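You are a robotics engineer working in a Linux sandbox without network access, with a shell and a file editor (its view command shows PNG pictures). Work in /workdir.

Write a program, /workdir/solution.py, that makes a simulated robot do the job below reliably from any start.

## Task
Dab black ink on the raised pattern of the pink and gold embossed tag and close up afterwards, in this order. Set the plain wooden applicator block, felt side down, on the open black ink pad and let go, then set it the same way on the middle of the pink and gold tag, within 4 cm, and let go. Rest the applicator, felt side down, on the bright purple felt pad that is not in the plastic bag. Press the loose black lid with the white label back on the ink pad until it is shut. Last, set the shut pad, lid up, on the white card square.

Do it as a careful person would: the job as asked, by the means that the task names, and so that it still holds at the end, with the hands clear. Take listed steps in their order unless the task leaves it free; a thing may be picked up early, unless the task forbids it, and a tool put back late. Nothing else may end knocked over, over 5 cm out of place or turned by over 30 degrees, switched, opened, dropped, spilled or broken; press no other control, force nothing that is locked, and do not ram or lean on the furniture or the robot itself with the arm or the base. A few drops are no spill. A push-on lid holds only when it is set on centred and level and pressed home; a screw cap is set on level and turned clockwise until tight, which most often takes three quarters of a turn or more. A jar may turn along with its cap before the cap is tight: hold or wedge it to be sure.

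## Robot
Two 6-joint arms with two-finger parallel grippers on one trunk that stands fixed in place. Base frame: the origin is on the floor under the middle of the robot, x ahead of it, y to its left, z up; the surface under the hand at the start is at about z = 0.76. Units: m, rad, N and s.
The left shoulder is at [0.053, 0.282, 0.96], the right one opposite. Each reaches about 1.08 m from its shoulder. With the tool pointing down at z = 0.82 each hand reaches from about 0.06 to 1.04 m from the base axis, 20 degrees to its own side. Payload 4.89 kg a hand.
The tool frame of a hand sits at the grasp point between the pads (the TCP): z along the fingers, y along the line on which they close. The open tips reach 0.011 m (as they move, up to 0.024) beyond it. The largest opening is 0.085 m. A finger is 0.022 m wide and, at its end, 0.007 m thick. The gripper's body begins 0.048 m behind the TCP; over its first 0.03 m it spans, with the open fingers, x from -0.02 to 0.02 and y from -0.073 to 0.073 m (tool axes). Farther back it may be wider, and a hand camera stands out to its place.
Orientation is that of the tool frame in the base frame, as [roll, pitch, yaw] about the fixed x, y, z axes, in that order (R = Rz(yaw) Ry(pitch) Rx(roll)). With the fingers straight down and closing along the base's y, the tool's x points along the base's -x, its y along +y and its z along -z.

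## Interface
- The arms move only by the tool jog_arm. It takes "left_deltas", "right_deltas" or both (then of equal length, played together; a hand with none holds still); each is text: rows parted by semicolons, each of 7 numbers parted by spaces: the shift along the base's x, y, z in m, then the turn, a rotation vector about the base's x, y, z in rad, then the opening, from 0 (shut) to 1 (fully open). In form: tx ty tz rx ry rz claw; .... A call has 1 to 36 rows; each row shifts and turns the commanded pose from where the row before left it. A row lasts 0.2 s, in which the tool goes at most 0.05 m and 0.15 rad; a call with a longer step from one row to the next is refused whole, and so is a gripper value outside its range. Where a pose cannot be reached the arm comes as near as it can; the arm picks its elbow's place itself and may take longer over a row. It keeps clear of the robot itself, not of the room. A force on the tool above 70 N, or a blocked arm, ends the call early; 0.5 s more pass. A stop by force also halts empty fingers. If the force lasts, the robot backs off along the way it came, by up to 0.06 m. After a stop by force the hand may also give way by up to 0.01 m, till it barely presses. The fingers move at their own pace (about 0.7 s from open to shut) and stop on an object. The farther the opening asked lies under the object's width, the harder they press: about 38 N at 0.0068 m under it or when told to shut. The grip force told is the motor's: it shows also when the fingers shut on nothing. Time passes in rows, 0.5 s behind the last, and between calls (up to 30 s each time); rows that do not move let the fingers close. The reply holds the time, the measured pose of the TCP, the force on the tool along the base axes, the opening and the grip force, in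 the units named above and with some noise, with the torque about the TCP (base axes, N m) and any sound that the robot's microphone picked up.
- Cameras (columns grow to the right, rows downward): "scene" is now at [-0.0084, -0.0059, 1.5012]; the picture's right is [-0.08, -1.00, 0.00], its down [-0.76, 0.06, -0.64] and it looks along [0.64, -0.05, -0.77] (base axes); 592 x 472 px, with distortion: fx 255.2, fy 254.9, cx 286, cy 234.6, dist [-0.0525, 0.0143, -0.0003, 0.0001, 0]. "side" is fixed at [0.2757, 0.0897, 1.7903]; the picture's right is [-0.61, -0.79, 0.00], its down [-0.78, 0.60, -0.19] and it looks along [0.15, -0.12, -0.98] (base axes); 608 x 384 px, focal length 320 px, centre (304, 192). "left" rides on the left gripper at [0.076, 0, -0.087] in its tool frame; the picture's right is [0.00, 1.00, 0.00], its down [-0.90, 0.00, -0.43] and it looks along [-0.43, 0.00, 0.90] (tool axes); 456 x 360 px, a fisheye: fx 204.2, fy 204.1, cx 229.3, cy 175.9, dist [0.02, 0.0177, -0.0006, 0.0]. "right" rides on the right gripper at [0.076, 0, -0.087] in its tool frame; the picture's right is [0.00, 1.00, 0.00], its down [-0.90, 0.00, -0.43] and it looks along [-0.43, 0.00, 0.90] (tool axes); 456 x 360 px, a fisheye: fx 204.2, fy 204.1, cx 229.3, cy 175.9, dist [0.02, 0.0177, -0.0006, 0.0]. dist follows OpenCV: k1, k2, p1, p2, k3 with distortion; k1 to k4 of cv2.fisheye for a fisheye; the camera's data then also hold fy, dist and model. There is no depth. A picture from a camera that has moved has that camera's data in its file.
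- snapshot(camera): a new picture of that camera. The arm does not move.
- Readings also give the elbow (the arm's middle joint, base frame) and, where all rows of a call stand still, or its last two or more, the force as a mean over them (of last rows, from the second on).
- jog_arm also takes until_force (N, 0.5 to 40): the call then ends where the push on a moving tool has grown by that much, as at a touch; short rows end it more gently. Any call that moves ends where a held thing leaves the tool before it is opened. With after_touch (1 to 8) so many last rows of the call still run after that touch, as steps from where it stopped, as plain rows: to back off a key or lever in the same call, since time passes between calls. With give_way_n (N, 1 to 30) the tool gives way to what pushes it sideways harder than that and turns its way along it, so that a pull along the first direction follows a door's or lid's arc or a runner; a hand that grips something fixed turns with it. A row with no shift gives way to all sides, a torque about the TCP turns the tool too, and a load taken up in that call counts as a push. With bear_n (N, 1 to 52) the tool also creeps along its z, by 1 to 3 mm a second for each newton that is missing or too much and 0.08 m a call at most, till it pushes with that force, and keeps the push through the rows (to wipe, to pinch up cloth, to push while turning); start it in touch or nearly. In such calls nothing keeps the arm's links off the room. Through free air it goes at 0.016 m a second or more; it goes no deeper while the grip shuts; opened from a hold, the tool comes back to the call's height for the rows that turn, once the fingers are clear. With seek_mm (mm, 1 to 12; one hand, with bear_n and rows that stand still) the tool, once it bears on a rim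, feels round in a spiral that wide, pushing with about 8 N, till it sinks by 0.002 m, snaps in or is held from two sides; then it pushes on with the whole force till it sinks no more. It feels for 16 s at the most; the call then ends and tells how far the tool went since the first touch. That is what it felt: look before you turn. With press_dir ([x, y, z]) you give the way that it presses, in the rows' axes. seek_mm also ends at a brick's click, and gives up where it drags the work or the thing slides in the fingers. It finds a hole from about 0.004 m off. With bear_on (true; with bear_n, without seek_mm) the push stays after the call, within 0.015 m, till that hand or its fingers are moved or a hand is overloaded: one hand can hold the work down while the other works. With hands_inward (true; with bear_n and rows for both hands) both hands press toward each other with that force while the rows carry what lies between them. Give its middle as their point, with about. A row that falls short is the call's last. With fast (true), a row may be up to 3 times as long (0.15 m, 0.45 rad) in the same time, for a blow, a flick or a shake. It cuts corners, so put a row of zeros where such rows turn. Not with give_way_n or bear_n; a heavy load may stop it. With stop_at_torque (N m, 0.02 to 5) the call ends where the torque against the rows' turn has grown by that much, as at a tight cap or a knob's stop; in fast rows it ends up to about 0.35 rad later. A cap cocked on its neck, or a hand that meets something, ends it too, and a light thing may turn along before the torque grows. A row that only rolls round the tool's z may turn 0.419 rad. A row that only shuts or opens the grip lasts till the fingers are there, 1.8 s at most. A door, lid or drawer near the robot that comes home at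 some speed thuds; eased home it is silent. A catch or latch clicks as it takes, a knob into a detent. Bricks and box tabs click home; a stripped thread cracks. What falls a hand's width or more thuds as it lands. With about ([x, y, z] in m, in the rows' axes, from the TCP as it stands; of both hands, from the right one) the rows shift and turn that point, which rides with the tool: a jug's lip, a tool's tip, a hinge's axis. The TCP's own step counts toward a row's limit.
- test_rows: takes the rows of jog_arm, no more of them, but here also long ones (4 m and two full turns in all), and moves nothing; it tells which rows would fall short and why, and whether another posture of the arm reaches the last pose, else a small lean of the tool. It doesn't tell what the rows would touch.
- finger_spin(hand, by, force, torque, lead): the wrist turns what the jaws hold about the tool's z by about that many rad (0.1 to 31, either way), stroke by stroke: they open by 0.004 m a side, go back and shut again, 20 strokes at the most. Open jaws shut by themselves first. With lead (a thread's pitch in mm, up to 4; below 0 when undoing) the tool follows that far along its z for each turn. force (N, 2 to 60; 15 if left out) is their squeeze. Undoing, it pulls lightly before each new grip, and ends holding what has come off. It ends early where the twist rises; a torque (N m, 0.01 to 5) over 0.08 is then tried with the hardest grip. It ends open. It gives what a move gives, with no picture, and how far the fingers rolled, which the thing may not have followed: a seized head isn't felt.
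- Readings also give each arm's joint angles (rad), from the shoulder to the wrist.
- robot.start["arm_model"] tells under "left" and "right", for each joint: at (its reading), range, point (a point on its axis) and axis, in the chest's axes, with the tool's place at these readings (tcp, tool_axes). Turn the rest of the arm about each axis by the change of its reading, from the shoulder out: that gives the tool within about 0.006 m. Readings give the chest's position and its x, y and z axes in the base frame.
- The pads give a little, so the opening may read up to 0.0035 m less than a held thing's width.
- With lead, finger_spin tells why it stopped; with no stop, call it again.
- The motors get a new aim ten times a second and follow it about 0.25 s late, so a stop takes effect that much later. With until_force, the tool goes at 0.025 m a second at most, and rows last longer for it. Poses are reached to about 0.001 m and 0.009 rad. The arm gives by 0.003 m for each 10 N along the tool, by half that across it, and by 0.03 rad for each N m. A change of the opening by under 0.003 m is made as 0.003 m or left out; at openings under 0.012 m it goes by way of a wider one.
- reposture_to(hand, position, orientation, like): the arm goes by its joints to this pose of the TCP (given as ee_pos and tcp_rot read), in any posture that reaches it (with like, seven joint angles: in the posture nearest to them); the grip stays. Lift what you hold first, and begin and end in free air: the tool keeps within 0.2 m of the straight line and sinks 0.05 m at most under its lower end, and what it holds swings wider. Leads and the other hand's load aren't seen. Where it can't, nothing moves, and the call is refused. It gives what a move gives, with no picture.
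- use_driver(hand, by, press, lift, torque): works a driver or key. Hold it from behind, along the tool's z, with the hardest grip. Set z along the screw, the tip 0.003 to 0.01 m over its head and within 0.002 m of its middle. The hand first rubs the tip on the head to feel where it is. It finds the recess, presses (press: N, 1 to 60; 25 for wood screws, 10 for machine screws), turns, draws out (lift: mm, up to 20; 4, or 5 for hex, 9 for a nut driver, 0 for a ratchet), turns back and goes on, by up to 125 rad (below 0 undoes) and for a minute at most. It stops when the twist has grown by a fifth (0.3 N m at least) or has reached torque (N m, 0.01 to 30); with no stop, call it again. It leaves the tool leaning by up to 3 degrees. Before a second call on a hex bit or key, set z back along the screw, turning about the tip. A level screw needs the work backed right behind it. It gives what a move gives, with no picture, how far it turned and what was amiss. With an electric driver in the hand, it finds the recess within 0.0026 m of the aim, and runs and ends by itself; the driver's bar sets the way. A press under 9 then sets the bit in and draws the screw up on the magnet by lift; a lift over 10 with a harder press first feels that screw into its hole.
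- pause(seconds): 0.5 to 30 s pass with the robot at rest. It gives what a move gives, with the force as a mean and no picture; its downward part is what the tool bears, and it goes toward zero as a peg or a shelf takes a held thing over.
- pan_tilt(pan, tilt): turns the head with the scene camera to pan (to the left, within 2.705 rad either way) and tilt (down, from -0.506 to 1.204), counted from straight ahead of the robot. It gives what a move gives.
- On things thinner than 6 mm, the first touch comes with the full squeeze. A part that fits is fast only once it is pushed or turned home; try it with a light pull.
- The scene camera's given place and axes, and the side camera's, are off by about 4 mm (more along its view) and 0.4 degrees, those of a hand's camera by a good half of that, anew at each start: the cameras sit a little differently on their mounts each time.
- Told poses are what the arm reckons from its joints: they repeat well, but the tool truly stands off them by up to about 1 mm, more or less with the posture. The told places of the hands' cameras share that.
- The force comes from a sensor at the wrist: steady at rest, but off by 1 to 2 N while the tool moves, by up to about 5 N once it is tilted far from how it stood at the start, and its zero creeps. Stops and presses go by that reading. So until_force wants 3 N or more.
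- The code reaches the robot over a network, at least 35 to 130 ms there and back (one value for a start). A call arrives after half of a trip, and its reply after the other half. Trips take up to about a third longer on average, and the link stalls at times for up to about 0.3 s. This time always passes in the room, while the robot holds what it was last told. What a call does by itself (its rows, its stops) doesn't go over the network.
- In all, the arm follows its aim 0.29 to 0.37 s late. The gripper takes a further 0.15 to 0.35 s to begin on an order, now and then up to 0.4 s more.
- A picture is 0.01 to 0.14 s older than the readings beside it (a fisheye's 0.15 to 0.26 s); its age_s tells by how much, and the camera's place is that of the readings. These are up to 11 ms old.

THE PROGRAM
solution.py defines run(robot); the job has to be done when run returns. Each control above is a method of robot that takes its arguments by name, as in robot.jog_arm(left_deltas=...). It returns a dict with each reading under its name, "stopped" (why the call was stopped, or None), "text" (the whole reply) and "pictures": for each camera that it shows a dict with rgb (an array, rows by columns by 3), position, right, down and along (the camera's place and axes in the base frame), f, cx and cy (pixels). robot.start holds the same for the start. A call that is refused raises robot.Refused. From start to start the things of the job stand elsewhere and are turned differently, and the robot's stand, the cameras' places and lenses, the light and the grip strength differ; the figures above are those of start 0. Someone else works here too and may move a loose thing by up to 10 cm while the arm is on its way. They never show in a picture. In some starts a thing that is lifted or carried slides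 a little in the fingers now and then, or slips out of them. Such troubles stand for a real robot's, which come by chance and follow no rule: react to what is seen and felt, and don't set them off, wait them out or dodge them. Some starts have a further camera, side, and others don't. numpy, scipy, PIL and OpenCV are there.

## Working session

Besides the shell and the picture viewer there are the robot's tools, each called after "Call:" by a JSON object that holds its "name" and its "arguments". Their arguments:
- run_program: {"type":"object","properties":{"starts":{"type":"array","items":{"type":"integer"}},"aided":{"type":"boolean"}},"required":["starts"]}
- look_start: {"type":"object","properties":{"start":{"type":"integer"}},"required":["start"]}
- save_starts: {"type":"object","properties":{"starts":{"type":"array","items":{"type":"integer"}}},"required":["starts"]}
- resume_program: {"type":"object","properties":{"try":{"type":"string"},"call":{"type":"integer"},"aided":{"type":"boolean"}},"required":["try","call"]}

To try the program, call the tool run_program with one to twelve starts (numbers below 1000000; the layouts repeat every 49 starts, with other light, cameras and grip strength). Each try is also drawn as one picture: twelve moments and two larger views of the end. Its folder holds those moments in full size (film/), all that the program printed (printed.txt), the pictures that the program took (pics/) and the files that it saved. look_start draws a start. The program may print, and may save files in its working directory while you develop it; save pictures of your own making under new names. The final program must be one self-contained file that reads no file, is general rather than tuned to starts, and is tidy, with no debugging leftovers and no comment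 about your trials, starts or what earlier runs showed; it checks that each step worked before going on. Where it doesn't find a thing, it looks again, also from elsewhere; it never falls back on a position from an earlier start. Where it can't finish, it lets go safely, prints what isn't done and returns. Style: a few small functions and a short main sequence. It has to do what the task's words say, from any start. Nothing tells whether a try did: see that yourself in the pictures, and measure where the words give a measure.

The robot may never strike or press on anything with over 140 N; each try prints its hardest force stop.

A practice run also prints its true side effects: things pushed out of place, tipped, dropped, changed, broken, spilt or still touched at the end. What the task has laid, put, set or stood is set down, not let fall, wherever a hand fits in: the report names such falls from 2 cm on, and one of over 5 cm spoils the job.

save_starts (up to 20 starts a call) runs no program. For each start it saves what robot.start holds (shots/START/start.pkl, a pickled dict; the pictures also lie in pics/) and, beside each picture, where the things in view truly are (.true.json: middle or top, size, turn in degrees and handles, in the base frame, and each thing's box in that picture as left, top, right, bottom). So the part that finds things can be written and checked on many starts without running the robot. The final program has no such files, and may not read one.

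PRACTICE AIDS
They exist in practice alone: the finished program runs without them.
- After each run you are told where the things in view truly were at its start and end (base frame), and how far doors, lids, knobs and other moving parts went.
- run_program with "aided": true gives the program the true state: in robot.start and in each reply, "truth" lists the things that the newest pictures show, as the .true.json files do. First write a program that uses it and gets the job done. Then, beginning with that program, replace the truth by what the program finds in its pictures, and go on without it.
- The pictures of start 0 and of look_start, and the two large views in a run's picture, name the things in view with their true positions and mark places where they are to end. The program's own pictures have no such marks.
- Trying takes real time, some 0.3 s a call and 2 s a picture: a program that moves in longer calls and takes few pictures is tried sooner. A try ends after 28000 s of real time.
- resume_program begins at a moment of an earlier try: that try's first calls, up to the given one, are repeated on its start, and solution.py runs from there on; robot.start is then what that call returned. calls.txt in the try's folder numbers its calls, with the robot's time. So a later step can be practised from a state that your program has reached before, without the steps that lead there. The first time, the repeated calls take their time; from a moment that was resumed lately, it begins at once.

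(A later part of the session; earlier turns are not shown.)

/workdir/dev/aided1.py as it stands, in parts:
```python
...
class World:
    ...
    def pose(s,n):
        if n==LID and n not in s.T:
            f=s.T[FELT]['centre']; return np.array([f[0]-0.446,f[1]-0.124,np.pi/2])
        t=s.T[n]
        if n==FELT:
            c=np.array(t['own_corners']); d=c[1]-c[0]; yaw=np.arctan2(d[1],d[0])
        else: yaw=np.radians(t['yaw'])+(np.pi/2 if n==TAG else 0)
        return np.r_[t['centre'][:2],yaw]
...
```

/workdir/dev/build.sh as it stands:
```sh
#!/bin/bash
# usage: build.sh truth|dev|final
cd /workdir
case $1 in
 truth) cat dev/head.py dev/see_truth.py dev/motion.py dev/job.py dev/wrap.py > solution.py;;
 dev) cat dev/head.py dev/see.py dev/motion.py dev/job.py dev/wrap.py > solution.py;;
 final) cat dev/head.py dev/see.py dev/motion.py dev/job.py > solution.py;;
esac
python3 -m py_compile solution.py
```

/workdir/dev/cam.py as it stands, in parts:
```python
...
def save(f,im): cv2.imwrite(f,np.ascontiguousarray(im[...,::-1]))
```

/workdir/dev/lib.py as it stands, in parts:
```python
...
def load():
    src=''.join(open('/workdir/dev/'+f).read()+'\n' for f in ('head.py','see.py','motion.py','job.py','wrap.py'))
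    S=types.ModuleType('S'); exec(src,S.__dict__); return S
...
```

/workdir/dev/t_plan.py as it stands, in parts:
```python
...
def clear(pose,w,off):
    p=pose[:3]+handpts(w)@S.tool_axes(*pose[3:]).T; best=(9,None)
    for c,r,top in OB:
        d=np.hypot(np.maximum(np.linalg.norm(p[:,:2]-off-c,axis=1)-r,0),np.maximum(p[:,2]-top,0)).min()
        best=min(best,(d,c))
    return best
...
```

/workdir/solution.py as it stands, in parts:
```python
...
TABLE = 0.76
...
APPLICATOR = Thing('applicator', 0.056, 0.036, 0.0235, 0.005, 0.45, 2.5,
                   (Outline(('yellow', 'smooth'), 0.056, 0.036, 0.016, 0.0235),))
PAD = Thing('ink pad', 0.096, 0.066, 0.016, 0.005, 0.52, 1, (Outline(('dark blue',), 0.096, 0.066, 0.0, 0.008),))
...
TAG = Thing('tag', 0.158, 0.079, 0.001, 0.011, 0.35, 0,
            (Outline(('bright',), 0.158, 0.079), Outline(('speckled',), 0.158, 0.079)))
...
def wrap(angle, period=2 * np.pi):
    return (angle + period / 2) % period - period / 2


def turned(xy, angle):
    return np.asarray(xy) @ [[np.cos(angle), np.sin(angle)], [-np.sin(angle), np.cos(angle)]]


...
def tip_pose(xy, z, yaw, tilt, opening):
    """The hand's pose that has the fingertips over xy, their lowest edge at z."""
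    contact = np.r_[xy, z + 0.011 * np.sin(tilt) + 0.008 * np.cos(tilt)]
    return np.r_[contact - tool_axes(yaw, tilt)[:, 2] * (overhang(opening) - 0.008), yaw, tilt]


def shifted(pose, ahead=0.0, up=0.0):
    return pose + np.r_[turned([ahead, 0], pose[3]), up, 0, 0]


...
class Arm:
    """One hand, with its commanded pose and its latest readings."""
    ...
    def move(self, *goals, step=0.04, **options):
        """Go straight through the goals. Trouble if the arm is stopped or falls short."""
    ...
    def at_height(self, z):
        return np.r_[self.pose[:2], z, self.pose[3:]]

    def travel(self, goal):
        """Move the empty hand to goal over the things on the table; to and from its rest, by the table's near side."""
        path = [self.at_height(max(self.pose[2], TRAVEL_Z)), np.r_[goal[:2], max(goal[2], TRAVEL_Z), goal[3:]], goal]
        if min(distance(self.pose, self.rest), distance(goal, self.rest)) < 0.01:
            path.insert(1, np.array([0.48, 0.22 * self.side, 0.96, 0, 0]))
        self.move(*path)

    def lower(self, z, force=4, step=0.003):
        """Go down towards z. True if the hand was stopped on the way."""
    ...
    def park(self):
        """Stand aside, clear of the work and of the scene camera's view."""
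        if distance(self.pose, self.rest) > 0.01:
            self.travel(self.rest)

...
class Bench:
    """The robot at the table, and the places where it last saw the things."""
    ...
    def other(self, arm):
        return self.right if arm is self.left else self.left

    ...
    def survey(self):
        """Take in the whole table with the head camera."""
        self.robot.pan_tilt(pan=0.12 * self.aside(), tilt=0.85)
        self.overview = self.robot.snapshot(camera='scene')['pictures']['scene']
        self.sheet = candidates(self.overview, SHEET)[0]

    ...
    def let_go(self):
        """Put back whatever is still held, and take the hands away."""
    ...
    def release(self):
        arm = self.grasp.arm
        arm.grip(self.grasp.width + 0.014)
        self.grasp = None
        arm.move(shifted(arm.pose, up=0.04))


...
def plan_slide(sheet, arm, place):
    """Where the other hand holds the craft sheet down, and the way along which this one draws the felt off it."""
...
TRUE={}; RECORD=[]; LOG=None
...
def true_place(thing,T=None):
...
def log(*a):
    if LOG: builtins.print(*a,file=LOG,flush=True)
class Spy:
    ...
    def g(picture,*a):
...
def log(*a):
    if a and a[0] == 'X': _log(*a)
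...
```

Call:
{"name": "run_program", "arguments": {"starts": [4967,5016,5065], "aided": true}}

```text
start 4967: the program ran to its end; ended at 276 s after 127 calls; force stops 0; side effects: none; picture: runs/049_start4967/film.png
truly, at the start (base frame, m): wooden ink applicator middle [0.641, -0.096, 0.773], turned -173.0 degrees; black ink pad middle [0.528, -0.112, 0.768], turned -32.0 degrees; inked embossed tag middle [0.419, 0.369, 0.761], turned 5.0 degrees; purple felt pad middle [0.866, 0.174, 0.761], its own corners [[0.841, 0.181, 0.761], [0.866, 0.153, 0.761], [0.886, 0.163, 0.761], [0.868, 0.197, 0.761]], 100% lying open; white mount board square middle [0.322, -0.096, 0.761], turned -71.0 degrees; press lever middle [0.818, -0.335, 0.997], turned to -0.0 degrees (shut 0.0, open 80.0); fluted lid middle [0.621, 0.389, 0.78], turned -120.0 degrees; upper die middle [0.762, -0.335, 0.848], slid to -0.0 (shut 0.0, open 0.038); embossing powder jar middle [0.621, 0.389, 0.771], turned -120.0 degrees; embossing press middle [0.77, -0.335, 0.837], turned -90.0 degrees; foil tape roll middle [0.706, 0.447, 0.768], turned -90.0 degrees; green felt pad middle [0.744, 0.385, 0.77], its own corners [[0.723, 0.395, 0.766], [0.739, 0.363, 0.771], [0.764, 0.373, 0.774], [0.751, 0.407, 0.77]], 100% lying open; tan felt pad middle [0.74, 0.387, 0.767], its own corners [[0.722, 0.403, 0.763], [0.734, 0.366, 0.768], [0.757, 0.373, 0.771], [0.749, 0.409, 0.766]], 100% lying open; clean felt pad middle [0.745, 0.377, 0.763], its own corners [[0.735, 0.398, 0.762], [0.721, 0.376, 0.764], [0.755, 0.357, 0.765], [0.77, 0.378, 0.762]], 100% lying open; stained craft sheet middle [0.698, 0.175, 0.76], its own corners [[0.552, 0.276, 0.76], [0.566, 0.056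, 0.76], [0.844, 0.074, 0.76], [0.83, 0.294, 0.76]], 100% lying open; clean felt pad middle [0.752, 0.379, 0.767], its own corners [[0.742, 0.393, 0.764], [0.739, 0.364, 0.766], [0.762, 0.364, 0.769], [0.767, 0.394, 0.769]], 100% lying open
truly, at the end (base frame, m): wooden ink applicator middle [0.672, 0.377, 0.785], turned 168.0 degrees; black ink pad middle [0.528, -0.112, 0.768], turned -32.0 degrees; inked embossed tag middle [0.419, 0.369, 0.761], turned 5.0 degrees; purple felt pad middle [0.868, 0.172, 0.761], its own corners [[0.843, 0.177, 0.762], [0.87, 0.151, 0.761], [0.889, 0.163, 0.761], [0.868, 0.195, 0.761]], 100% lying open; white mount board square middle [0.322, -0.096, 0.761], turned -71.0 degrees; fluted lid middle [0.621, 0.389, 0.78], turned -120.0 degrees; embossing powder jar middle [0.621, 0.389, 0.771], turned -120.0 degrees; used brown applicator felt middle [0.666, 0.379, 0.775], turned 168.0 degrees; foil tape roll middle [0.706, 0.447, 0.768], turned -90.0 degrees
truly, parts that move: press lever turns from 0 (shut) to 80 (open) degrees: -0 at the start, -0 to -0 on the way, -0 at the end; upper die slides from 0 (shut) to 38 (open) mm: -0 at the start, -0 to -0 on the way, -0 at the end

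start 5016: the program ran to its end; ended at 251 s after 118 calls; force stops 0; side effects: none; picture: runs/049_start5016/film.png
truly, at the start (base frame, m): wooden ink applicator middle [0.641, -0.096, 0.773], turned -173.0 degrees; black ink pad middle [0.528, -0.112, 0.768], turned -32.0 degrees; inked embossed tag middle [0.419, 0.369, 0.761], turned 5.0 degrees; purple felt pad middle [0.866, 0.174, 0.761], its own corners [[0.841, 0.181, 0.761], [0.866, 0.153, 0.761], [0.886, 0.163, 0.761], [0.868, 0.197, 0.761]], 100% lying open; white mount board square middle [0.322, -0.096, 0.761], turned -71.0 degrees; fluted lid middle [0.621, 0.389, 0.78], turned -120.0 degrees; embossing powder jar middle [0.621, 0.389, 0.771], turned -120.0 degrees; green felt pad middle [0.744, 0.385, 0.77], its own corners [[0.723, 0.395, 0.766], [0.739, 0.363, 0.771], [0.764, 0.373, 0.774], [0.751, 0.407, 0.77]], 100% lying open; applicator's hook tape middle [0.641, -0.096, 0.764], turned -173.0 degrees; foil tape roll middle [0.706, 0.447, 0.768], turned -90.0 degrees; tan felt pad middle [0.74, 0.387, 0.767], its own corners [[0.722, 0.403, 0.763], [0.734, 0.366, 0.768], [0.757, 0.373, 0.771], [0.749, 0.409, 0.766]], 100% lying open; used brown applicator felt middle [0.641, -0.096, 0.761], turned -173.0 degrees; clean felt pad middle [0.752, 0.379, 0.767], its own corners [[0.742, 0.393, 0.764], [0.739, 0.364, 0.766], [0.762, 0.364, 0.769], [0.767, 0.394, 0.769]], 100% lying open; clean felt pad middle [0.745, 0.377, 0.763], its own corners [[0.735, 0.398, 0.762], [0.721, 0.376, 0.764], [0.755, 0.357, 0.765], [0.77, 0.378, 0.762]], 100% lying open; magenta felt pad middle [0.757, 0.409, 0.765], its own corners [[0.748, 0.422, 0.762], [0.735, 0.402, 0.762], [0.767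, 0.394, 0.767], [0.779, 0.417, 0.768]], 100% lying open; clear plastic bag middle [0.793, 0.41, 0.766]
truly, at the end (base frame, m): wooden ink applicator middle [0.641, 0.27, 0.773], turned 112.0 degrees; black ink pad middle [0.528, -0.112, 0.768], turned -32.0 degrees; inked embossed tag middle [0.419, 0.369, 0.761], turned 5.0 degrees; purple felt pad middle [0.866, 0.174, 0.761], its own corners [[0.841, 0.181, 0.762], [0.866, 0.153, 0.761], [0.886, 0.163, 0.761], [0.868, 0.197, 0.761]], 100% lying open; white mount board square middle [0.322, -0.096, 0.761], turned -71.0 degrees; fluted lid middle [0.621, 0.389, 0.78], turned -120.0 degrees; embossing powder jar middle [0.621, 0.389, 0.771], turned -120.0 degrees; foil tape roll middle [0.706, 0.447, 0.768], turned -90.0 degrees; used brown applicator felt middle [0.641, 0.27, 0.762], turned 112.0 degrees
truly, parts that move: press lever turns from 0 (shut) to 80 (open) degrees: -0 at the start, -0 to -0 on the way, -0 at the end; upper die slides from 0 (shut) to 38 (open) mm: -0 at the start, -0 to -0 on the way, -0 at the end; heat tool switch slides from 0 (shut) to 10 (open) mm: 0 at the start, 0 to 0 on the way, 0 at the end

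start 5065: the program ran to its end; ended at 250 s after 122 calls; force stops 0; side effects: none; picture: runs/049_start5065/film.png
truly, at the start (base frame, m): wooden ink applicator middle [0.641, -0.096, 0.773], turned -173.0 degrees; black ink pad middle [0.528, -0.112, 0.768], turned -32.0 degrees; inked embossed tag middle [0.419, 0.369, 0.761], turned 5.0 degrees; purple felt pad middle [0.866, 0.174, 0.761], its own corners [[0.841, 0.181, 0.761], [0.866, 0.153, 0.761], [0.886, 0.163, 0.761], [0.868, 0.197, 0.761]], 100% lying open; white mount board square middle [0.322, -0.096, 0.761], turned -71.0 degrees; fluted lid middle [0.621, 0.389, 0.78], turned -120.0 degrees; embossing powder jar middle [0.621, 0.389, 0.771], turned -120.0 degrees; press lever middle [0.818, -0.335, 0.997], turned to -0.0 degrees (shut 0.0, open 80.0); ink pad lid middle [0.42, 0.05, 0.766], turned -90.0 degrees; stained craft sheet middle [0.698, 0.175, 0.76], its own corners [[0.552, 0.276, 0.76], [0.566, 0.056, 0.76], [0.844, 0.074, 0.76], [0.83, 0.294, 0.76]], 100% lying open; upper die middle [0.762, -0.335, 0.848], slid to -0.0 (shut 0.0, open 0.038); embossed silver tag middle [0.755, -0.049, 0.761], turned -82.0 degrees; smooth foil tag middle [0.78, -0.161, 0.761], turned -94.0 degrees; green felt pad middle [0.744, 0.385, 0.77], its own corners [[0.723, 0.395, 0.766], [0.739, 0.363, 0.771], [0.764, 0.373, 0.774], [0.751, 0.407, 0.77]], 100% lying open; clean felt pad middle [0.745, 0.377, 0.763], its own corners [[0.735, 0.398, 0.762], [0.721, 0.376, 0.764], [0.755, 0.357, 0.765], [0.77, 0.378, 0.762]], 100% lying open; foil tape roll middle [0.706, 0.447, 0.768], turned -90.0 degrees
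truly, at the end (base frame, m): wooden ink applicator middle [0.68, 0.39, 0.773], turned 171.0 degrees; black ink pad middle [0.528, -0.112, 0.768], turned -32.0 degrees; inked embossed tag middle [0.419, 0.369, 0.761], turned 5.0 degrees; purple felt pad middle [0.867, 0.175, 0.761], its own corners [[0.843, 0.185, 0.762], [0.865, 0.154, 0.761], [0.885, 0.162, 0.761], [0.871, 0.198, 0.761]], 100% lying open; white mount board square middle [0.322, -0.096, 0.761], turned -71.0 degrees; fluted lid middle [0.621, 0.389, 0.78], turned -120.0 degrees; embossing powder jar middle [0.621, 0.389, 0.771], turned -120.0 degrees; used brown applicator felt middle [0.68, 0.39, 0.761], turned 171.0 degrees; foil tape roll middle [0.706, 0.447, 0.768], turned -90.0 degrees
truly, parts that move: press lever turns from 0 (shut) to 80 (open) degrees: -0 at the start, -0 to -0 on the way, -0 at the end; upper die slides from 0 (shut) to 38 (open) mm: -0 at the start, -0 to -0 on the way, -0 at the end
```

```bash
cd /workdir/runs; for f in 049*/log.txt; do cut -c3-200 $f | tr '\n' '|'; echo; done
```

```text
snap right|free high 32|free tilt 64|free press 104|free edge 153|RESULT rub base ok [25, 21, 27, 6, 6, 6, 6] 33 392  |free throw 448|free high 511|free tilt 566|free press 640|free edge 723|RESULT rub base ok [29, 28, 26, 9, 9, 9, 9] 58 1033  |RESULT throw base ok [9, 9, 9, 9, 9, 9, 9] 73 1264  |
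free high 25|free tilt 55|free press 109|free edge 155|RESULT rub base ok [27, 26, 6, 6, 6, 6, 6] 82 389  |free throw 457|free high 517|free tilt 565|free press 659|free edge 732|RESULT rub base ok [23, 19, 6, 6, 6, 6, 6] 51 1006  |free throw 1063|
snap right|free high 25|free tilt 54|free press 100|free edge 142|RESULT rub base ok [27, 0] 71 234  |free throw 271|free high 316|free tilt 378|free press 475|free edge 541|RESULT rub base ok [25, 21, 31, 13, 13, 13, 13] 71 845  |RESULT throw base ok [10, 10, 10, 10, 10, 10, 10] 63 1076  |
```

```bash
cd /workdir/dev; cat > mk_snag.py <<'EOF'
import sys,pickle,numpy as np
run=sys.argv[1]
R=pickle.load(open('/workdir/runs/%s/record.pkl'%run,'rb'))
sheet=[r['out'][0] for r in R if r['fn']=='candidates' and r['thing']=='craft sheet'][0]
k=[i for i,r in enumerate(R) if r['fn']=='confirm'][0]
place=[r['out'] for r in R[:k] if r['fn']=='recognise' and r['thing']=='applicator' and r['out'] is not None][int(sys.argv[4]) if len(sys.argv)>4 else -1]
print('''
def job(robot):
    sheet, place, width = np.array(%r), np.array(%r), %s
    arm = Arm(robot, '%s'); arm.opening = width - 0.008
    yaw = arm.pose[3] + wrap(place[3] - arm.pose[3], np.pi / 2)
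    take = np.round(tip_pose(place[:2], TABLE + 0.008, yaw, 0, width), 4)
    path = take + plan_slide(sheet, arm, place).path
    arm.pose = np.round(path[0], 4)
    try:
        arm.move(*path[1:], step=0.001, until_force=2)
    except Trouble as t:
        for k in range(3): robot.pause(seconds=0.6); log('F', robot.last[arm.name + '_wrist_force'], robot.last[arm.name + '_moment'])
    for cam in ('right', 'left', 'scene'):
        robot.snapshot(camera=cam)
    log('FELT', TRUE.get('used brown applicator felt', {}).get('centre'), TRUE['wooden ink applicator']['centre'])
    arm.lower(0.77); log('DOWN', TRUE['wooden ink applicator']['centre']); TRUE.clear()
'''%(sheet.tolist(),place.tolist(),sys.argv[3],sys.argv[2]))
EOF
./build.sh dev; python3 mk_snag.py 045_start225 left 0.036 >> ../solution.py; tail -18 ../solution.py | head -4
```

```text
        pickle.dump(RECORD,open('record.pkl','wb'))

def job(robot):
    sheet, place, width = np.array([0.75428735113916, 0.06802238936756957, 0.76, 0.11404938933150516]), np.array([0.6726210830025089, 0.14285249615212703, 0.76, 2.166082522183178]), 0.036
```

Call:
{"name": "resume_program", "arguments": {"try": "045_start225", "call": 19, "aided": true}}

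```text
start 225: the program ran to its end; ended at 73 s after 7 calls; force stops 0; side effects: applicator is still touched; craft sheet is still touched; picture: runs/050_start225/film.png
truly, at the start (base frame, m): wooden ink applicator middle [0.674, 0.142, 0.773], turned 124.0 degrees; black ink pad middle [0.636, -0.233, 0.768], turned 93.0 degrees; inked embossed tag middle [0.434, 0.346, 0.761], turned -116.0 degrees; purple felt pad middle [0.916, 0.074, 0.761], its own corners [[0.891, 0.081, 0.761], [0.916, 0.053, 0.761], [0.936, 0.063, 0.761], [0.918, 0.097, 0.761]], 100% lying open; white mount board square middle [0.361, -0.19, 0.761], turned 151.0 degrees; ink pad lid middle [0.47, -0.05, 0.766], turned -90.0 degrees; lamp head middle [0.785, 0.348, 1.303], turned to -0.0 degrees (shut -30.0, open 30.0); fluted lid middle [0.671, 0.289, 0.78], turned -120.0 degrees; embossing powder jar middle [0.671, 0.289, 0.771], turned -120.0 degrees; foil tape roll middle [0.756, 0.347, 0.768], turned -90.0 degrees; embossed silver tag middle [0.805, -0.149, 0.761], turned -82.0 degrees; green felt pad middle [0.794, 0.285, 0.77], its own corners [[0.773, 0.295, 0.766], [0.789, 0.263, 0.771], [0.813, 0.273, 0.774], [0.801, 0.307, 0.77]], 100% lying open; tan felt pad middle [0.79, 0.287, 0.767], its own corners [[0.772, 0.303, 0.763], [0.784, 0.266, 0.768], [0.807, 0.273, 0.771], [0.799, 0.309, 0.766]], 100% lying open; magenta felt pad middle [0.807, 0.309, 0.765], its own corners [[0.798, 0.322, 0.762], [0.785, 0.302, 0.762], [0.817, 0.294, 0.767], [0.829, 0.316, 0.768]], 100% lying open; clean felt pad middle [0.802, 0.279, 0.767], its own corners [[0.792, 0.293, 0.764], [0.789, 0.264, 0.766], [0.812, 0.264, 0.769], [0.817, 0.294, 0.769]], 100% lying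 open; clean felt pad middle [0.795, 0.277, 0.763], its own corners [[0.785, 0.298, 0.762], [0.771, 0.276, 0.764], [0.805, 0.256, 0.765], [0.82, 0.278, 0.762]], 100% lying open
truly, at the end (base frame, m): wooden ink applicator middle [0.657, 0.209, 0.773], turned 124.0 degrees; black ink pad middle [0.636, -0.233, 0.768], turned 93.0 degrees; inked embossed tag middle [0.434, 0.346, 0.761], turned -116.0 degrees; purple felt pad middle [0.916, 0.074, 0.761], its own corners [[0.891, 0.081, 0.761], [0.916, 0.053, 0.761], [0.936, 0.063, 0.761], [0.918, 0.097, 0.761]], 100% lying open; white mount board square middle [0.361, -0.19, 0.761], turned 151.0 degrees; applicator's hook tape middle [0.657, 0.209, 0.763], turned 124.0 degrees; used brown applicator felt middle [0.66, 0.177, 0.762], turned 127.0 degrees; stained craft sheet middle [0.748, 0.074, 0.761], its own corners [[0.607, 0.181, 0.76], [0.611, -0.039, 0.76], [0.89, -0.033, 0.76], [0.885, 0.188, 0.76]], 100% lying open; fluted lid middle [0.671, 0.289, 0.78], turned -120.0 degrees; tan felt pad middle [0.79, 0.287, 0.767], its own corners [[0.772, 0.303, 0.763], [0.784, 0.266, 0.768], [0.807, 0.273, 0.771], [0.799, 0.309, 0.766]], 100% lying open; clean felt pad middle [0.795, 0.277, 0.763], its own corners [[0.785, 0.298, 0.762], [0.771, 0.276, 0.764], [0.805, 0.256, 0.765], [0.82, 0.278, 0.762]], 100% lying open; green felt pad middle [0.794, 0.285, 0.77], its own corners [[0.773, 0.295, 0.766], [0.789, 0.263, 0.771], [0.813, 0.273, 0.774], [0.801, 0.307, 0.77]], 100% lying open; clean felt pad middle [0.802, 0.279, 0.767], its own corners [[0.792, 0.293, 0.764], [0.789, 0.264, 0.766], [0.812, 0.264, 0.769], [0.817, 0.294, 0.769]], 100% lying open; foil tape roll middle [0.756, 0.347, 0.768], turned -90.0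 degrees; speckled grey felt pad middle [0.83, 0.194, 0.762], its own corners [[0.805, 0.205, 0.761], [0.812, 0.176, 0.762], [0.855, 0.183, 0.762], [0.85, 0.211, 0.761]], 100% lying open; magenta felt pad middle [0.807, 0.309, 0.765], its own corners [[0.798, 0.322, 0.762], [0.785, 0.302, 0.762], [0.817, 0.294, 0.767], [0.829, 0.316, 0.768]], 100% lying open
truly, parts that move: lamp head turns from -30 (shut) to 30 (open) degrees: -0 at the start, -0 to -0 on the way, -0 at the end; upper die slides from 0 (shut) to 38 (open) mm: -0 at the start, -0 to -0 on the way, -0 at the end; press lever turns from 0 (shut) to 80 (open) degrees: -0 at the start, -0 to -0 on the way, -0 at the end; heat tool switch slides from 0 (shut) to 10 (open) mm: 0 at the start, 0 to 0 on the way, 0 at the end
```

```bash
cd /workdir/runs; grep -v "felt pad" 050*/log.txt | cut -c1-200
```

```text
1 l 36 2 t 60.0 [0.6651, 0.175, 0.8173] [-55.7   0.1] [0.0, -0.4, -0.6] 0.0359
   MOVED wooden ink applicator [0.673, 0.141, 0.788] 124.0 -> [0.666, 0.174, 0.799] 124.0 0 None
   MOVED stained craft sheet [0.747, 0.076, 0.765] None -> [0.749, 0.073, 0.766] None None 0.789
2 l 36 2 t 68.0 [0.6566, 0.2093, 0.8255] [-55.7   0.1] [0.3, 0.2, -0.5] 0.0359
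   MOVED wooden ink applicator [0.666, 0.174, 0.799] 124.0 -> [0.657, 0.207, 0.808] 124.0 0 None
   MOVED stained craft sheet [0.749, 0.073, 0.766] None -> [0.748, 0.074, 0.761] None None 0.771
3 l 2 2 t 69.1 [0.6564, 0.2113, 0.8256] [-55.7   0.1] [0.6, 0.3, -0.5] 0.0359
4 snapshot {'camera': 'right'}
5 snapshot {'camera': 'left'}
6 snapshot {'camera': 'scene'}
FELT [0.661, 0.177, 0.767] [0.657, 0.209, 0.808]
7 l 19 4 t 72.7 [0.6564, 0.2109, 0.7905] [-55.7   0.1] [0.3, -0.4, 1.7] 0.0359 stopped in row 14 (left hand): the force on the tool changed by as much as was asked; the commanded pose now lies on the 
   MOVED wooden ink applicator [0.657, 0.209, 0.808] 124.0 -> [0.657, 0.209, 0.773] 124.0 0 None
DOWN [0.657, 0.209, 0.773]
```

```bash
cd /workdir/runs/050_start225; ls pics film; python3 - <<'EOF'
from PIL import Image
import glob
fs=sorted(glob.glob('pics/*right.png'))[-1:]+sorted(glob.glob('pics/*left.png'))[-1:]
ims=[Image.open(f).resize((912,720),Image.LANCZOS) for f in fs]
W=Image.new('RGB',(1824,720)); [W.paste(im,(912*i,0)) for i,im in enumerate(ims)]; W.resize((1500,592)).save('/workdir/dev/a.png')
EOF
```

```text
film:
00_0s.png
01_8s.png
02_15s.png
03_20s.png
04_28s.png
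05_35s.png
06_41s.png
07_47s.png
08_60s.png
09_68s.png
10_69s.png
11_73s.png

pics:
033_right.json
033_right.png
034_left.json
034_left.png
035_scene.json
035_scene.png
```

View /workdir/dev/a.png

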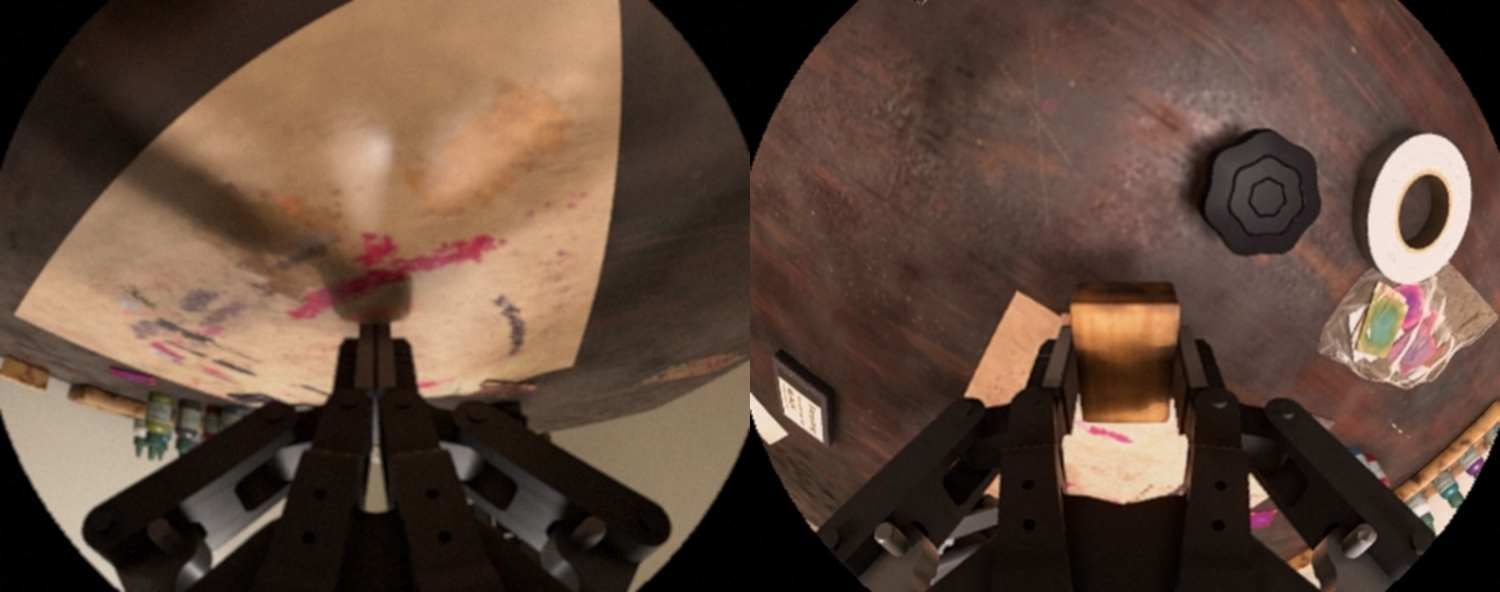

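```bash
cd /workdir/runs; for r in 009* 010* 011*; do echo "== $r"; grep -v "^  [lr] \|snap\|OFF\|^\[" $r/printed.txt | cut -c1-110 | head -14 | tr '\n' '|' | cut -c1-800; echo; done; sed -n '/^def run/,$p' ../dev/exp_slide.py | cut -c1-190 | tail -12
```

```text
== 009_start0
SHEET ([0.698, 0.125, 0.76], 0.763, [[0.552, 0.226, 0.76], [0.566, 0.006, 0.76], [0.845, 0.024, 0.763], [0.831|MOVED wooden ink applicator [0.812, 0.013, 0.773] 178.0 -> [0.812, 0.013, 0.783] 178.0 0|SHEET ([0.698, 0.125, 0.761], 0.772, [[0.552, 0.226, 0.76], [0.566, 0.006, 0.76], [0.844, 0.025, 0.772], [0.83|MOVED wooden ink applicator [0.812, 0.013, 0.783] 178.0 -> [0.812, 0.013, 0.793] 178.0 0|SHEET ([0.698, 0.125, 0.762], 0.782, [[0.552, 0.226, 0.76], [0.567, 0.006, 0.763], [0.844, 0.027, 0.782], [0.8|MOVED wooden ink applicator [0.813, 0.013, 0.793] 178.0 -> [0.812, 0.013, 0.803] 178.0 0|SHEET ([0.698, 0.125, 0.763], 0.794, [[0.552, 0.226, 0.76], [0.566, 0.006, 0.766], [0.842, 0.031, 0.794], [0.8|MOVED wooden ink applicator [0.812, 0.013, 0.803] 178.0 -> [0.812, 0.014, 0.813] 178.0 0|

== 009_start2
SHEET ([0.698, 0.125, 0.761], 0.766, [[0.551, 0.226, 0.76], [0.566, 0.006, 0.76], [0.844, 0.025, 0.76], [0.829|MOVED wooden ink applicator [0.701, 0.139, 0.773] 78.0 -> [0.702, 0.139, 0.783] 78.0 0|MOVED stained craft sheet [0.698, 0.125, 0.761] None -> [0.698, 0.125, 0.765] None None|SHEET ([0.698, 0.124, 0.765], 0.773, [[0.553, 0.226, 0.76], [0.566, 0.006, 0.76], [0.843, 0.023, 0.76], [0.829|MOVED wooden ink applicator [0.702, 0.139, 0.783] 78.0 -> [0.701, 0.14, 0.793] 78.0 0|MOVED stained craft sheet [0.698, 0.124, 0.765] None -> [0.698, 0.123, 0.77] None None|MOVED black felt pad [0.793, 0.207, 0.762] None -> [0.791, 0.207, 0.765] None None|MOVED speckled grey felt pad [0.776, 0.244, 0.762] None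 -> [0.775, 0.244, 0.765] None None|SHEET ([0.697, 0.123, 0.77], 0.783, [[0.552, 0.22, 0.76]

== 009_start47
SHEET ([0.799, 0.075, 0.761], 0.767, [[0.652, 0.176, 0.76], [0.667, -0.044, 0.76], [0.945, -0.025, 0.76], [0.9|MOVED wooden ink applicator [0.816, 0.044, 0.774] -13.0 -> [0.816, 0.044, 0.783] -13.0 1|MOVED stained craft sheet [0.799, 0.075, 0.761] None -> [0.799, 0.075, 0.764] None None|SHEET ([0.799, 0.075, 0.764], 0.773, [[0.652, 0.175, 0.76], [0.669, -0.045, 0.76], [0.945, -0.026, 0.766], [0.|MOVED wooden ink applicator [0.816, 0.044, 0.783] -13.0 -> [0.816, 0.044, 0.793] -13.0 1|MOVED stained craft sheet [0.799, 0.075, 0.764] None -> [0.799, 0.076, 0.769] None None|SHEET ([0.799, 0.076, 0.769], 0.783, [[0.652, 0.176, 0.76], [0.669, -0.042, 0.76], [0.944, -0.024, 0.773], [0.|MOVED wooden ink applicator [0.816, 0.044, 0.793] -13.0 -> [0.816, 0.044, 0.803] -13.0 1|MOVED stained craft shee

== 010_start2
SHEET ([0.699, 0.125, 0.761], 0.763, [[0.552, 0.227, 0.76], [0.566, 0.006, 0.76], [0.845, 0.024, 0.76], [0.831|MOVED wooden ink applicator [0.702, 0.139, 0.775] 78.0 -> [0.702, 0.129, 0.776] 78.0 0|SHEET ([0.699, 0.125, 0.761], 0.763, [[0.552, 0.226, 0.76], [0.566, 0.006, 0.76], [0.845, 0.024, 0.76], [0.831|MOVED wooden ink applicator [0.702, 0.129, 0.776] 78.0 -> [0.702, 0.119, 0.775] 78.0 0|SHEET ([0.699, 0.125, 0.761], 0.763, [[0.553, 0.226, 0.76], [0.566, 0.006, 0.76], [0.845, 0.024, 0.76], [0.831|MOVED wooden ink applicator [0.702, 0.119, 0.775] 78.0 -> [0.703, 0.099, 0.775] 78.0 0|SHEET ([0.699, 0.125, 0.761], 0.763, [[0.552, 0.226, 0.76], [0.566, 0.006, 0.76], [0.845, 0.024, 0.76], [0.831|MOVED wooden ink applicator [0.702, 0.099, 0.775] 78.0 -> [0.702, 0.079, 0.776] 78.0 0|SHEET ([

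== 010_start47
SHEET ([0.798, 0.075, 0.761], 0.767, [[0.652, 0.176, 0.76], [0.667, -0.044, 0.761], [0.944, -0.026, 0.762], [0|MOVED wooden ink applicator [0.815, 0.045, 0.775] -13.0 -> [0.815, 0.035, 0.775] -13.0 1|MOVED black felt pad [0.894, 0.158, 0.762] None -> [0.895, 0.155, 0.762] None None|SHEET ([0.796, 0.076, 0.761], 0.765, [[0.654, 0.182, 0.76], [0.66, -0.038, 0.76], [0.938, -0.031, 0.76], [0.93|MOVED wooden ink applicator [0.815, 0.035, 0.775] -13.0 -> [0.815, 0.025, 0.776] -13.0 1|SHEET ([0.795, 0.076, 0.762], 0.766, [[0.655, 0.185, 0.76], [0.657, -0.035, 0.76], [0.935, -0.034, 0.76], [0.9|MOVED wooden ink applicator [0.815, 0.025, 0.775] -13.0 -> [0.815, 0.005, 0.775] -13.0 1|SHEET ([0.796, 0.075, 0.76], 0.76, [[0.654, 0.182, 0.76], [0.659, -0.038, 0.76], [0.938, -0.031, 0.76], [0.933|MOVED 

== 011_start12
SHEET begin [0.698, 0.125, 0.761] 0.763 app [0.712, 0.058, 0.773] [0.763, 0.784] 0 None [-0.1, 0.0, -0.2] 1.00|SHEET pressed 0 [0.699, 0.125, 0.761] 0.765 app [0.714, 0.058, 0.773] [0.763, 0.784] 1 None [-0.1, 0.5, 7.5] 0|MOVED wooden ink applicator [0.714, 0.058, 0.773] 109.0 -> [0.713, 0.058, 0.776] 109.0 1|SHEET shut [0.699, 0.125, 0.761] 0.77 app [0.713, 0.058, 0.776] [0.765, 0.787] 1 None [1.2, 1.5, 8.8] 0.7848|MOVED wooden ink applicator [0.713, 0.058, 0.776] 109.0 -> [0.711, 0.058, 0.783] 109.0 1|SHEET lifted [0.697, 0.125, 0.761] 0.767 app [0.711, 0.058, 0.783] [0.772, 0.794] 1 None [-0.1, 0.3, -0.5] 0.7|MOVED wooden ink applicator [0.711, 0.058, 0.783] 109.0 -> [0.711, 0.058, 0.776] 109.0 1|MOVED wooden ink applicator [0.711, 0.058, 0.776] 109.0 -> [0.711, 0.058, 0.773] 109.0 0|SH

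== 011_start2
SHEET begin [0.698, 0.125, 0.761] 0.763 app [0.702, 0.139, 0.773] [0.763, 0.784] 0 None [0.3, -0.4, 0.1] 1.000|SHEET pressed 0 [0.699, 0.125, 0.761] 0.764 app [0.702, 0.139, 0.773] [0.763, 0.784] 0 None [0.0, 0.1, 6.2] 0.|SHEET shut [0.699, 0.124, 0.761] 0.77 app [0.702, 0.139, 0.775] [0.764, 0.786] 1 None [0.0, 1.1, 9.9] 0.7845|MOVED wooden ink applicator [0.702, 0.139, 0.775] 78.0 -> [0.701, 0.139, 0.783] 78.0 1|SHEET lifted [0.699, 0.125, 0.761] 0.765 app [0.701, 0.139, 0.783] [0.772, 0.793] 1 None [-0.4, -0.1, -0.8] 0.|MOVED wooden ink applicator [0.701, 0.139, 0.783] 78.0 -> [0.701, 0.139, 0.776] 78.0 1|MOVED wooden ink applicator [0.701, 0.139, 0.776] 78.0 -> [0.701, 0.139, 0.773] 78.0 0|SHEET released [0.699, 0.125, 0.761] 0.764 app [0.701, 0.139, 0.773] [0.763, 0.784] 0 None [-0.3,

== 011_start47
SHEET begin [0.798, 0.075, 0.761] 0.763 app [0.814, 0.044, 0.773] [0.763, 0.784] 0 None [-0.1, -0.4, 0.2] 0.99|SHEET pressed 0 [0.798, 0.075, 0.761] 0.763 app [0.814, 0.044, 0.773] [0.763, 0.783] 0 None [0.6, -0.2, 5.0] 0|SHEET shut [0.799, 0.074, 0.762] 0.769 app [0.814, 0.043, 0.775] [0.764, 0.786] 1 None [0.1, 0.4, 6.9] 0.7847|MOVED wooden ink applicator [0.814, 0.043, 0.775] -13.0 -> [0.813, 0.044, 0.782] -13.0 1|SHEET lifted [0.798, 0.075, 0.761] 0.766 app [0.813, 0.044, 0.782] [0.771, 0.793] 1 None [-0.3, -0.1, -0.5] 0.|MOVED wooden ink applicator [0.813, 0.044, 0.782] -13.0 -> [0.813, 0.044, 0.776] -13.0 1|MOVED wooden ink applicator [0.813, 0.044, 0.776] -13.0 -> [0.814, 0.044, 0.773] -12.0 0|SHEET released [0.798, 0.075, 0.761] 0.766 app [0.814, 0.044, 0.773] [0.763, 0.784] 0 None

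    g=grasp_pose(q,-pin.side*np.radians(65),0.6,0.0,0.76,0.0)
    print(a,g,pin.can(g))
    pin.claw=0; pin.move(np.r_[g[:2],0.88,g[3:]],g+[0,0,.012,0,0]); pin.move(g-[0,0,.01,0,0],step=0.002,until_force=4)
    pin.move(pin.at(pin.cmd[2]-0.004),step=0.002)
    lift.claw=0.62; lift.move(np.r_[a[:2],0.88,a[3:]],a+[0,0,.02,0,0]); lift.move(a,step=0.01); lift.grip(0); w.snap('scene','0'); sh()
    lift.move(lift.at(a[2]+0.002),step=0.01)
    b=lift.cmd.copy()
    for d in (0.01,0.02,0.04,0.06,0.08,0.1,0.12,0.14,0.16,0.18):
        lift.move(b+[0,d*lift.side,0,0,0],step=0.005); w.snap('scene',str(d)); sh()
    lift.move(lift.at(0.86)); w.snap('scene','up'); sh()
    w.snap(lift.name,'e'); w.snap(pin.name,'e')
    pickle.dump(w.pics,open('pics.pkl','wb'))
```

```bash
cd /workdir/runs; for s in 12 2 47; do grep "SHEET" 011_start$s/printed.txt | cut -c7-130; echo; done; sed -n '/^def run/,$p' ../dev/exp_tips.py | cut -c1-210 | tail -9; cat 016_start2/printed.txt | head -5; sed -n '/^def run/,$p' ../dev/exp_down.py | cut -c1-200
```

```text
begin [0.698, 0.125, 0.761] 0.763 app [0.712, 0.058, 0.773] [0.763, 0.784] 0 None [-0.1, 0.0, -0.2] 1.0006
pressed 0 [0.699, 0.125, 0.761] 0.765 app [0.714, 0.058, 0.773] [0.763, 0.784] 1 None [-0.1, 0.5, 7.5] 0.7837
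shut [0.699, 0.125, 0.761] 0.77 app [0.713, 0.058, 0.776] [0.765, 0.787] 1 None [1.2, 1.5, 8.8] 0.7848
lifted [0.697, 0.125, 0.761] 0.767 app [0.711, 0.058, 0.783] [0.772, 0.794] 1 None [-0.1, 0.3, -0.5] 0.7921
released [0.697, 0.125, 0.761] 0.765 app [0.711, 0.058, 0.773] [0.763, 0.784] 0 None [0.1, 0.3, -0.1] 0.8392
pressed 1 [0.697, 0.125, 0.761] 0.766 app [0.711, 0.058, 0.774] [0.763, 0.784] 1 None [-0.8, -0.3, 8.0] 0.7801
shut [0.698, 0.124, 0.762] 0.77 app [0.711, 0.057, 0.778] [0.764, 0.791] 6 None [-0.1, -1.2, 10.2] 0.7808
lifted [0.697, 0.125, 0.761] 0.765 app [0.71, 0.058, 0.785] [0.772, 0.798] 6 None [0.1, 0.3, -0.9] 0.7884
released [0.697, 0.125, 0.761] 0.765 app [0.71, 0.058, 0.773] [0.763, 0.784] 1 None [-0.4, 0.1, 0.2] 0.8402
pressed 0 [0.697, 0.125, 0.761] 0.766 app [0.71, 0.059, 0.774] [0.763, 0.784] 1 None [0.3, 0.3, 7.9] 0.7846
shut [0.696, 0.125, 0.761] 0.765 app [0.71, 0.059, 0.773] [0.763, 0.784] 1 None [-0.6, 0.2, 7.7] 0.7857
lifted [0.695, 0.124, 0.761] 0.765 app [0.709, 0.059, 0.781] [0.77, 0.791] 1 None [-0.1, -0.6, -0.2] 0.7935
released [0.695, 0.124, 0.761] 0.765 app [0.709, 0.058, 0.773] [0.763, 0.784] 1 None [0.0, 0.2, -0.4] 0.84

begin [0.698, 0.125, 0.761] 0.763 app [0.702, 0.139, 0.773] [0.763, 0.784] 0 None [0.3, -0.4, 0.1] 1.0003
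pressed 0 [0.699, 0.125, 0.761] 0.764 app [0.702, 0.139, 0.773] [0.763, 0.784] 0 None [0.0, 0.1, 6.2] 0.7835
shut [0.699, 0.124, 0.761] 0.77 app [0.702, 0.139, 0.775] [0.764, 0.786] 1 None [0.0, 1.1, 9.9] 0.7845
lifted [0.699, 0.125, 0.761] 0.765 app [0.701, 0.139, 0.783] [0.772, 0.793] 1 None [-0.4, -0.1, -0.8] 0.7922
released [0.699, 0.125, 0.761] 0.764 app [0.701, 0.139, 0.773] [0.763, 0.784] 0 None [-0.3, -0.2, -0.6] 0.84
pressed 1 [0.7, 0.126, 0.762] 0.769 app [0.701, 0.138, 0.774] [0.763, 0.784] 1 None [-2.1, -0.9, 7.3] 0.78
shut [0.7, 0.127, 0.762] 0.767 app [0.702, 0.138, 0.774] [0.763, 0.784] 1 None [-2.1, -1.5, 11.3] 0.7818
lifted [0.7, 0.128, 0.761] 0.765 app [0.702, 0.139, 0.781] [0.77, 0.791] 1 None [0.7, -0.1, 0.0] 0.7887
released [0.7, 0.128, 0.761] 0.763 app [0.702, 0.139, 0.773] [0.763, 0.784] 0 None [-0.3, -0.3, -0.5] 0.8398
pressed 0 [0.7, 0.129, 0.761] 0.765 app [0.702, 0.139, 0.773] [0.763, 0.784] 0 None [0.8, -0.2, 7.0] 0.7838
shut [0.7, 0.129, 0.761] 0.765 app [0.703, 0.139, 0.774] [0.763, 0.784] 0 None [2.6, -0.5, 7.6] 0.7848
lifted [0.699, 0.129, 0.761] 0.765 app [0.701, 0.139, 0.781] [0.77, 0.791] 1 None [-0.2, -0.1, -0.3] 0.7922
released [0.699, 0.129, 0.761] 0.764 app [0.701, 0.139, 0.773] [0.763, 0.784] 0 None [-0.7, -0.1, -1.2] 0.8402

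begin [0.798, 0.075, 0.761] 0.763 app [0.814, 0.044, 0.773] [0.763, 0.784] 0 None [-0.1, -0.4, 0.2] 0.9992
pressed 0 [0.798, 0.075, 0.761] 0.763 app [0.814, 0.044, 0.773] [0.763, 0.783] 0 None [0.6, -0.2, 5.0] 0.7839
shut [0.799, 0.074, 0.762] 0.769 app [0.814, 0.043, 0.775] [0.764, 0.786] 1 None [0.1, 0.4, 6.9] 0.7847
lifted [0.798, 0.075, 0.761] 0.766 app [0.813, 0.044, 0.782] [0.771, 0.793] 1 None [-0.3, -0.1, -0.5] 0.7926
released [0.798, 0.075, 0.761] 0.766 app [0.814, 0.044, 0.773] [0.763, 0.784] 0 None [0.0, -0.1, -0.5] 0.8398
pressed 1 [0.798, 0.075, 0.761] 0.766 app [0.814, 0.044, 0.773] [0.763, 0.784] 0 None [-0.9, 0.6, 7.4] 0.7811
shut [0.798, 0.074, 0.761] 0.772 app [0.815, 0.045, 0.777] [0.764, 0.789] 5 None [0.7, 0.0, 7.9] 0.7817
lifted [0.796, 0.075, 0.761] 0.768 app [0.813, 0.045, 0.785] [0.772, 0.797] 5 None [0.3, 0.3, -0.5] 0.7893
released [0.797, 0.075, 0.761] 0.766 app [0.814, 0.044, 0.773] [0.763, 0.784] 0 None [-0.1, 0.3, -0.3] 0.839
pressed 0 [0.797, 0.075, 0.761] 0.766 app [0.814, 0.043, 0.773] [0.763, 0.784] 1 None [-1.0, 0.5, 6.6] 0.784
shut [0.798, 0.074, 0.764] 0.776 app [0.813, 0.043, 0.779] [0.768, 0.791] 2 None [-1.3, 0.4, 8.1] 0.7848
lifted [0.797, 0.074, 0.762] 0.769 app [0.813, 0.044, 0.787] [0.775, 0.798] 2 None [0.0, 0.2, -0.7] 0.7925
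released [0.797, 0.073, 0.761] 0.769 app [0.813, 0.043, 0.773] [0.763, 0.784] 0 None [0.1, 0.0, -0.6] 0.8396

        arm.claw=(wd+0.012)/0.085; arm.move(np.r_[a[:2],0.84,a[3:]],a+[0,0,.02,0,0]); arm.move(a,step=0.01); arm.grip(wd+0.004)
        arm.move(a-[0,0,.012,0,0],step=0.002,until_force=10); arm.move(arm.at(arm.cmd[2]-0.003),step=0.002); sh('pressed %d'%k)
        arm.grip(0); sh('shut')
        z=arm.cmd[2]
        arm.move(arm.at(z+0.012),step=0.002); top=sh('lifted')
        arm.move(arm.at(z-0.003),step=0.002,until_force=3.5); arm.grip(wd+0.012); arm.move(arm.at(0.84)); sh('released')
        if top<0.7615: break
    arm.park(); robot.pan_tilt(pan=0.0,tilt=-0.4)
    pickle.dump(w.pics,open('pics.pkl','wb')); print('.\n'*900)
[0.76, 0.781]
def run(robot):
    log=open('log.txt','w'); say=print
    globals()['print']=lambda *a,**k: say(*a,file=log,flush=True)
    o=robot.pause(seconds=0.5); robot.start.update({k:v for k,v in o.items() if k!='pictures'})
    robot.start.setdefault('arm_model',{'left':None,'right':None})
    w=World(robot); L,R=w.arms; lift=R; lift.claw=0
    lift.move(lift.at(0.78),step=0.004,until_force=3.5); lift.grip(0.05); lift.move(lift.at(0.86)); w.snap('right','d'); say(w.T[APP]['foot_top_z'])
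    L.claw=0; L.move(L.at(0.9)); L.park(); R.park()
```

```bash
cd /workdir/dev; cat > exp_var.py <<'EOF'

import os
AP, SH = 'wooden ink applicator', 'stained craft sheet'
def top(): return round((TRUE[SH]['top_z'] - TABLE) * 1e3)
def job(robot):
    try: trial(robot)
    except Trouble as t: log('X', 'TROUBLE', t)
    robot.pan_tilt(pan=0.0, tilt=-0.4); TRUE.clear()
def trial(robot):
    name = NAMES_TRIED[int.from_bytes(os.urandom(2), 'little') % len(NAMES_TRIED)]
    bench = Bench(robot); bench.let_go(); bench.survey()
    taken = pick(bench, APPLICATOR, PAD); g = bench.grasp; arm, helper = g.arm, bench.other(g.arm)
    length = np.linalg.norm(g.slide.path[-1][:2]); way = g.slide.path[-1][:2] / length
    first, stages, step = VARIANTS[name](length)
    at = lambda far, up, side=0.0, turn=0.0: g.take + np.r_[far * way + side * turned(way, np.pi / 2), up, turn, 0]
    arm.move(at(0, first), step=0.002); tops = [top()]
    if tops[0] < first * 1e3: log('X', name, 'free', tops); return
    helper.opening = 0; pin = g.slide.pin
    helper.travel(shifted(pin, up=0.025)); helper.lower(pin[2] - 0.01, step=0.002); helper.move(shifted(helper.pose, up=-0.003), step=0.002)
    tops.append(top())
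    for stage in stages:
        arm.move(*[at(*s) for s in stage], step=step); tops.append(top())
        if tops[-1] < 5: break
    arm.move(arm.at_height(g.take[2] + 0.035), step=0.005); tops.append(top())
    helper.move(shifted(helper.pose, up=0.03)); helper.park()
    tag = true_place(TAG)
    arm.move(np.r_[0.5, 0.1 * arm.side + (TRUE['purple felt pad']['centre'][1] - 0.124), arm.pose[2:]]) if False else None
    arm.move(np.r_[arm.pose[:2] + [-0.07, 0], arm.pose[2:]], step=0.02)
    arm.lower(g.take[2] - 0.01, step=0.002); z = TRUE[AP]['centre'][2]
    log('X', name, 'LOST' if z < 0.7717 else 'ok', z, tops, g.width, round(np.degrees(wrap(taken[3] - np.arctan2(*way[::-1]), np.pi))), round(length, 2), np.round(np.subtract(TRUE[SH]['centre'][:2], SHEET0), 3))
    bench.release(); arm.park()
_pick = pick
def pick(*a):
    global SHEET0
    out = _pick(*a); SHEET0 = TRUE[SH]['centre'][:2]; return out
def ramp(L, a, b, d=0.018):
    return [[(f, a + (b - a) * min(f / 0.06, 1))] for f in np.arange(d, L + d, d)]
VARIANTS = {
    'low': lambda L: (0.008, ramp(L, 0.008, 0.008), 0.001),
    'high': lambda L: (0.032, ramp(L, 0.032, 0.035), 0.001),
    'fast': lambda L: (0.015, ramp(L, 0.015, 0.025), 0.006),
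    'zigzag': lambda L: (0.015, [[(f + k * 0.003 + e, 0.015) for k in range(6) for e in (0.0045, 0.003)] for f in np.arange(0, L, 0.018)], 0.0016),
}
NAMES_TRIED = ['low', 'high']
EOF
sed -i '/if False else None/d; /tag = true_place(TAG)/d' exp_var.py
./build.sh dev; cat exp_var.py >> ../solution.py; python3 -m py_compile ../solution.py; python3 -c "print([l+49*110 for l in (2,5,9,12,13,19,28,29,32,33,34,36)])"
```

```text
[5392, 5395, 5399, 5402, 5403, 5409, 5418, 5419, 5422, 5423, 5424, 5426]
```

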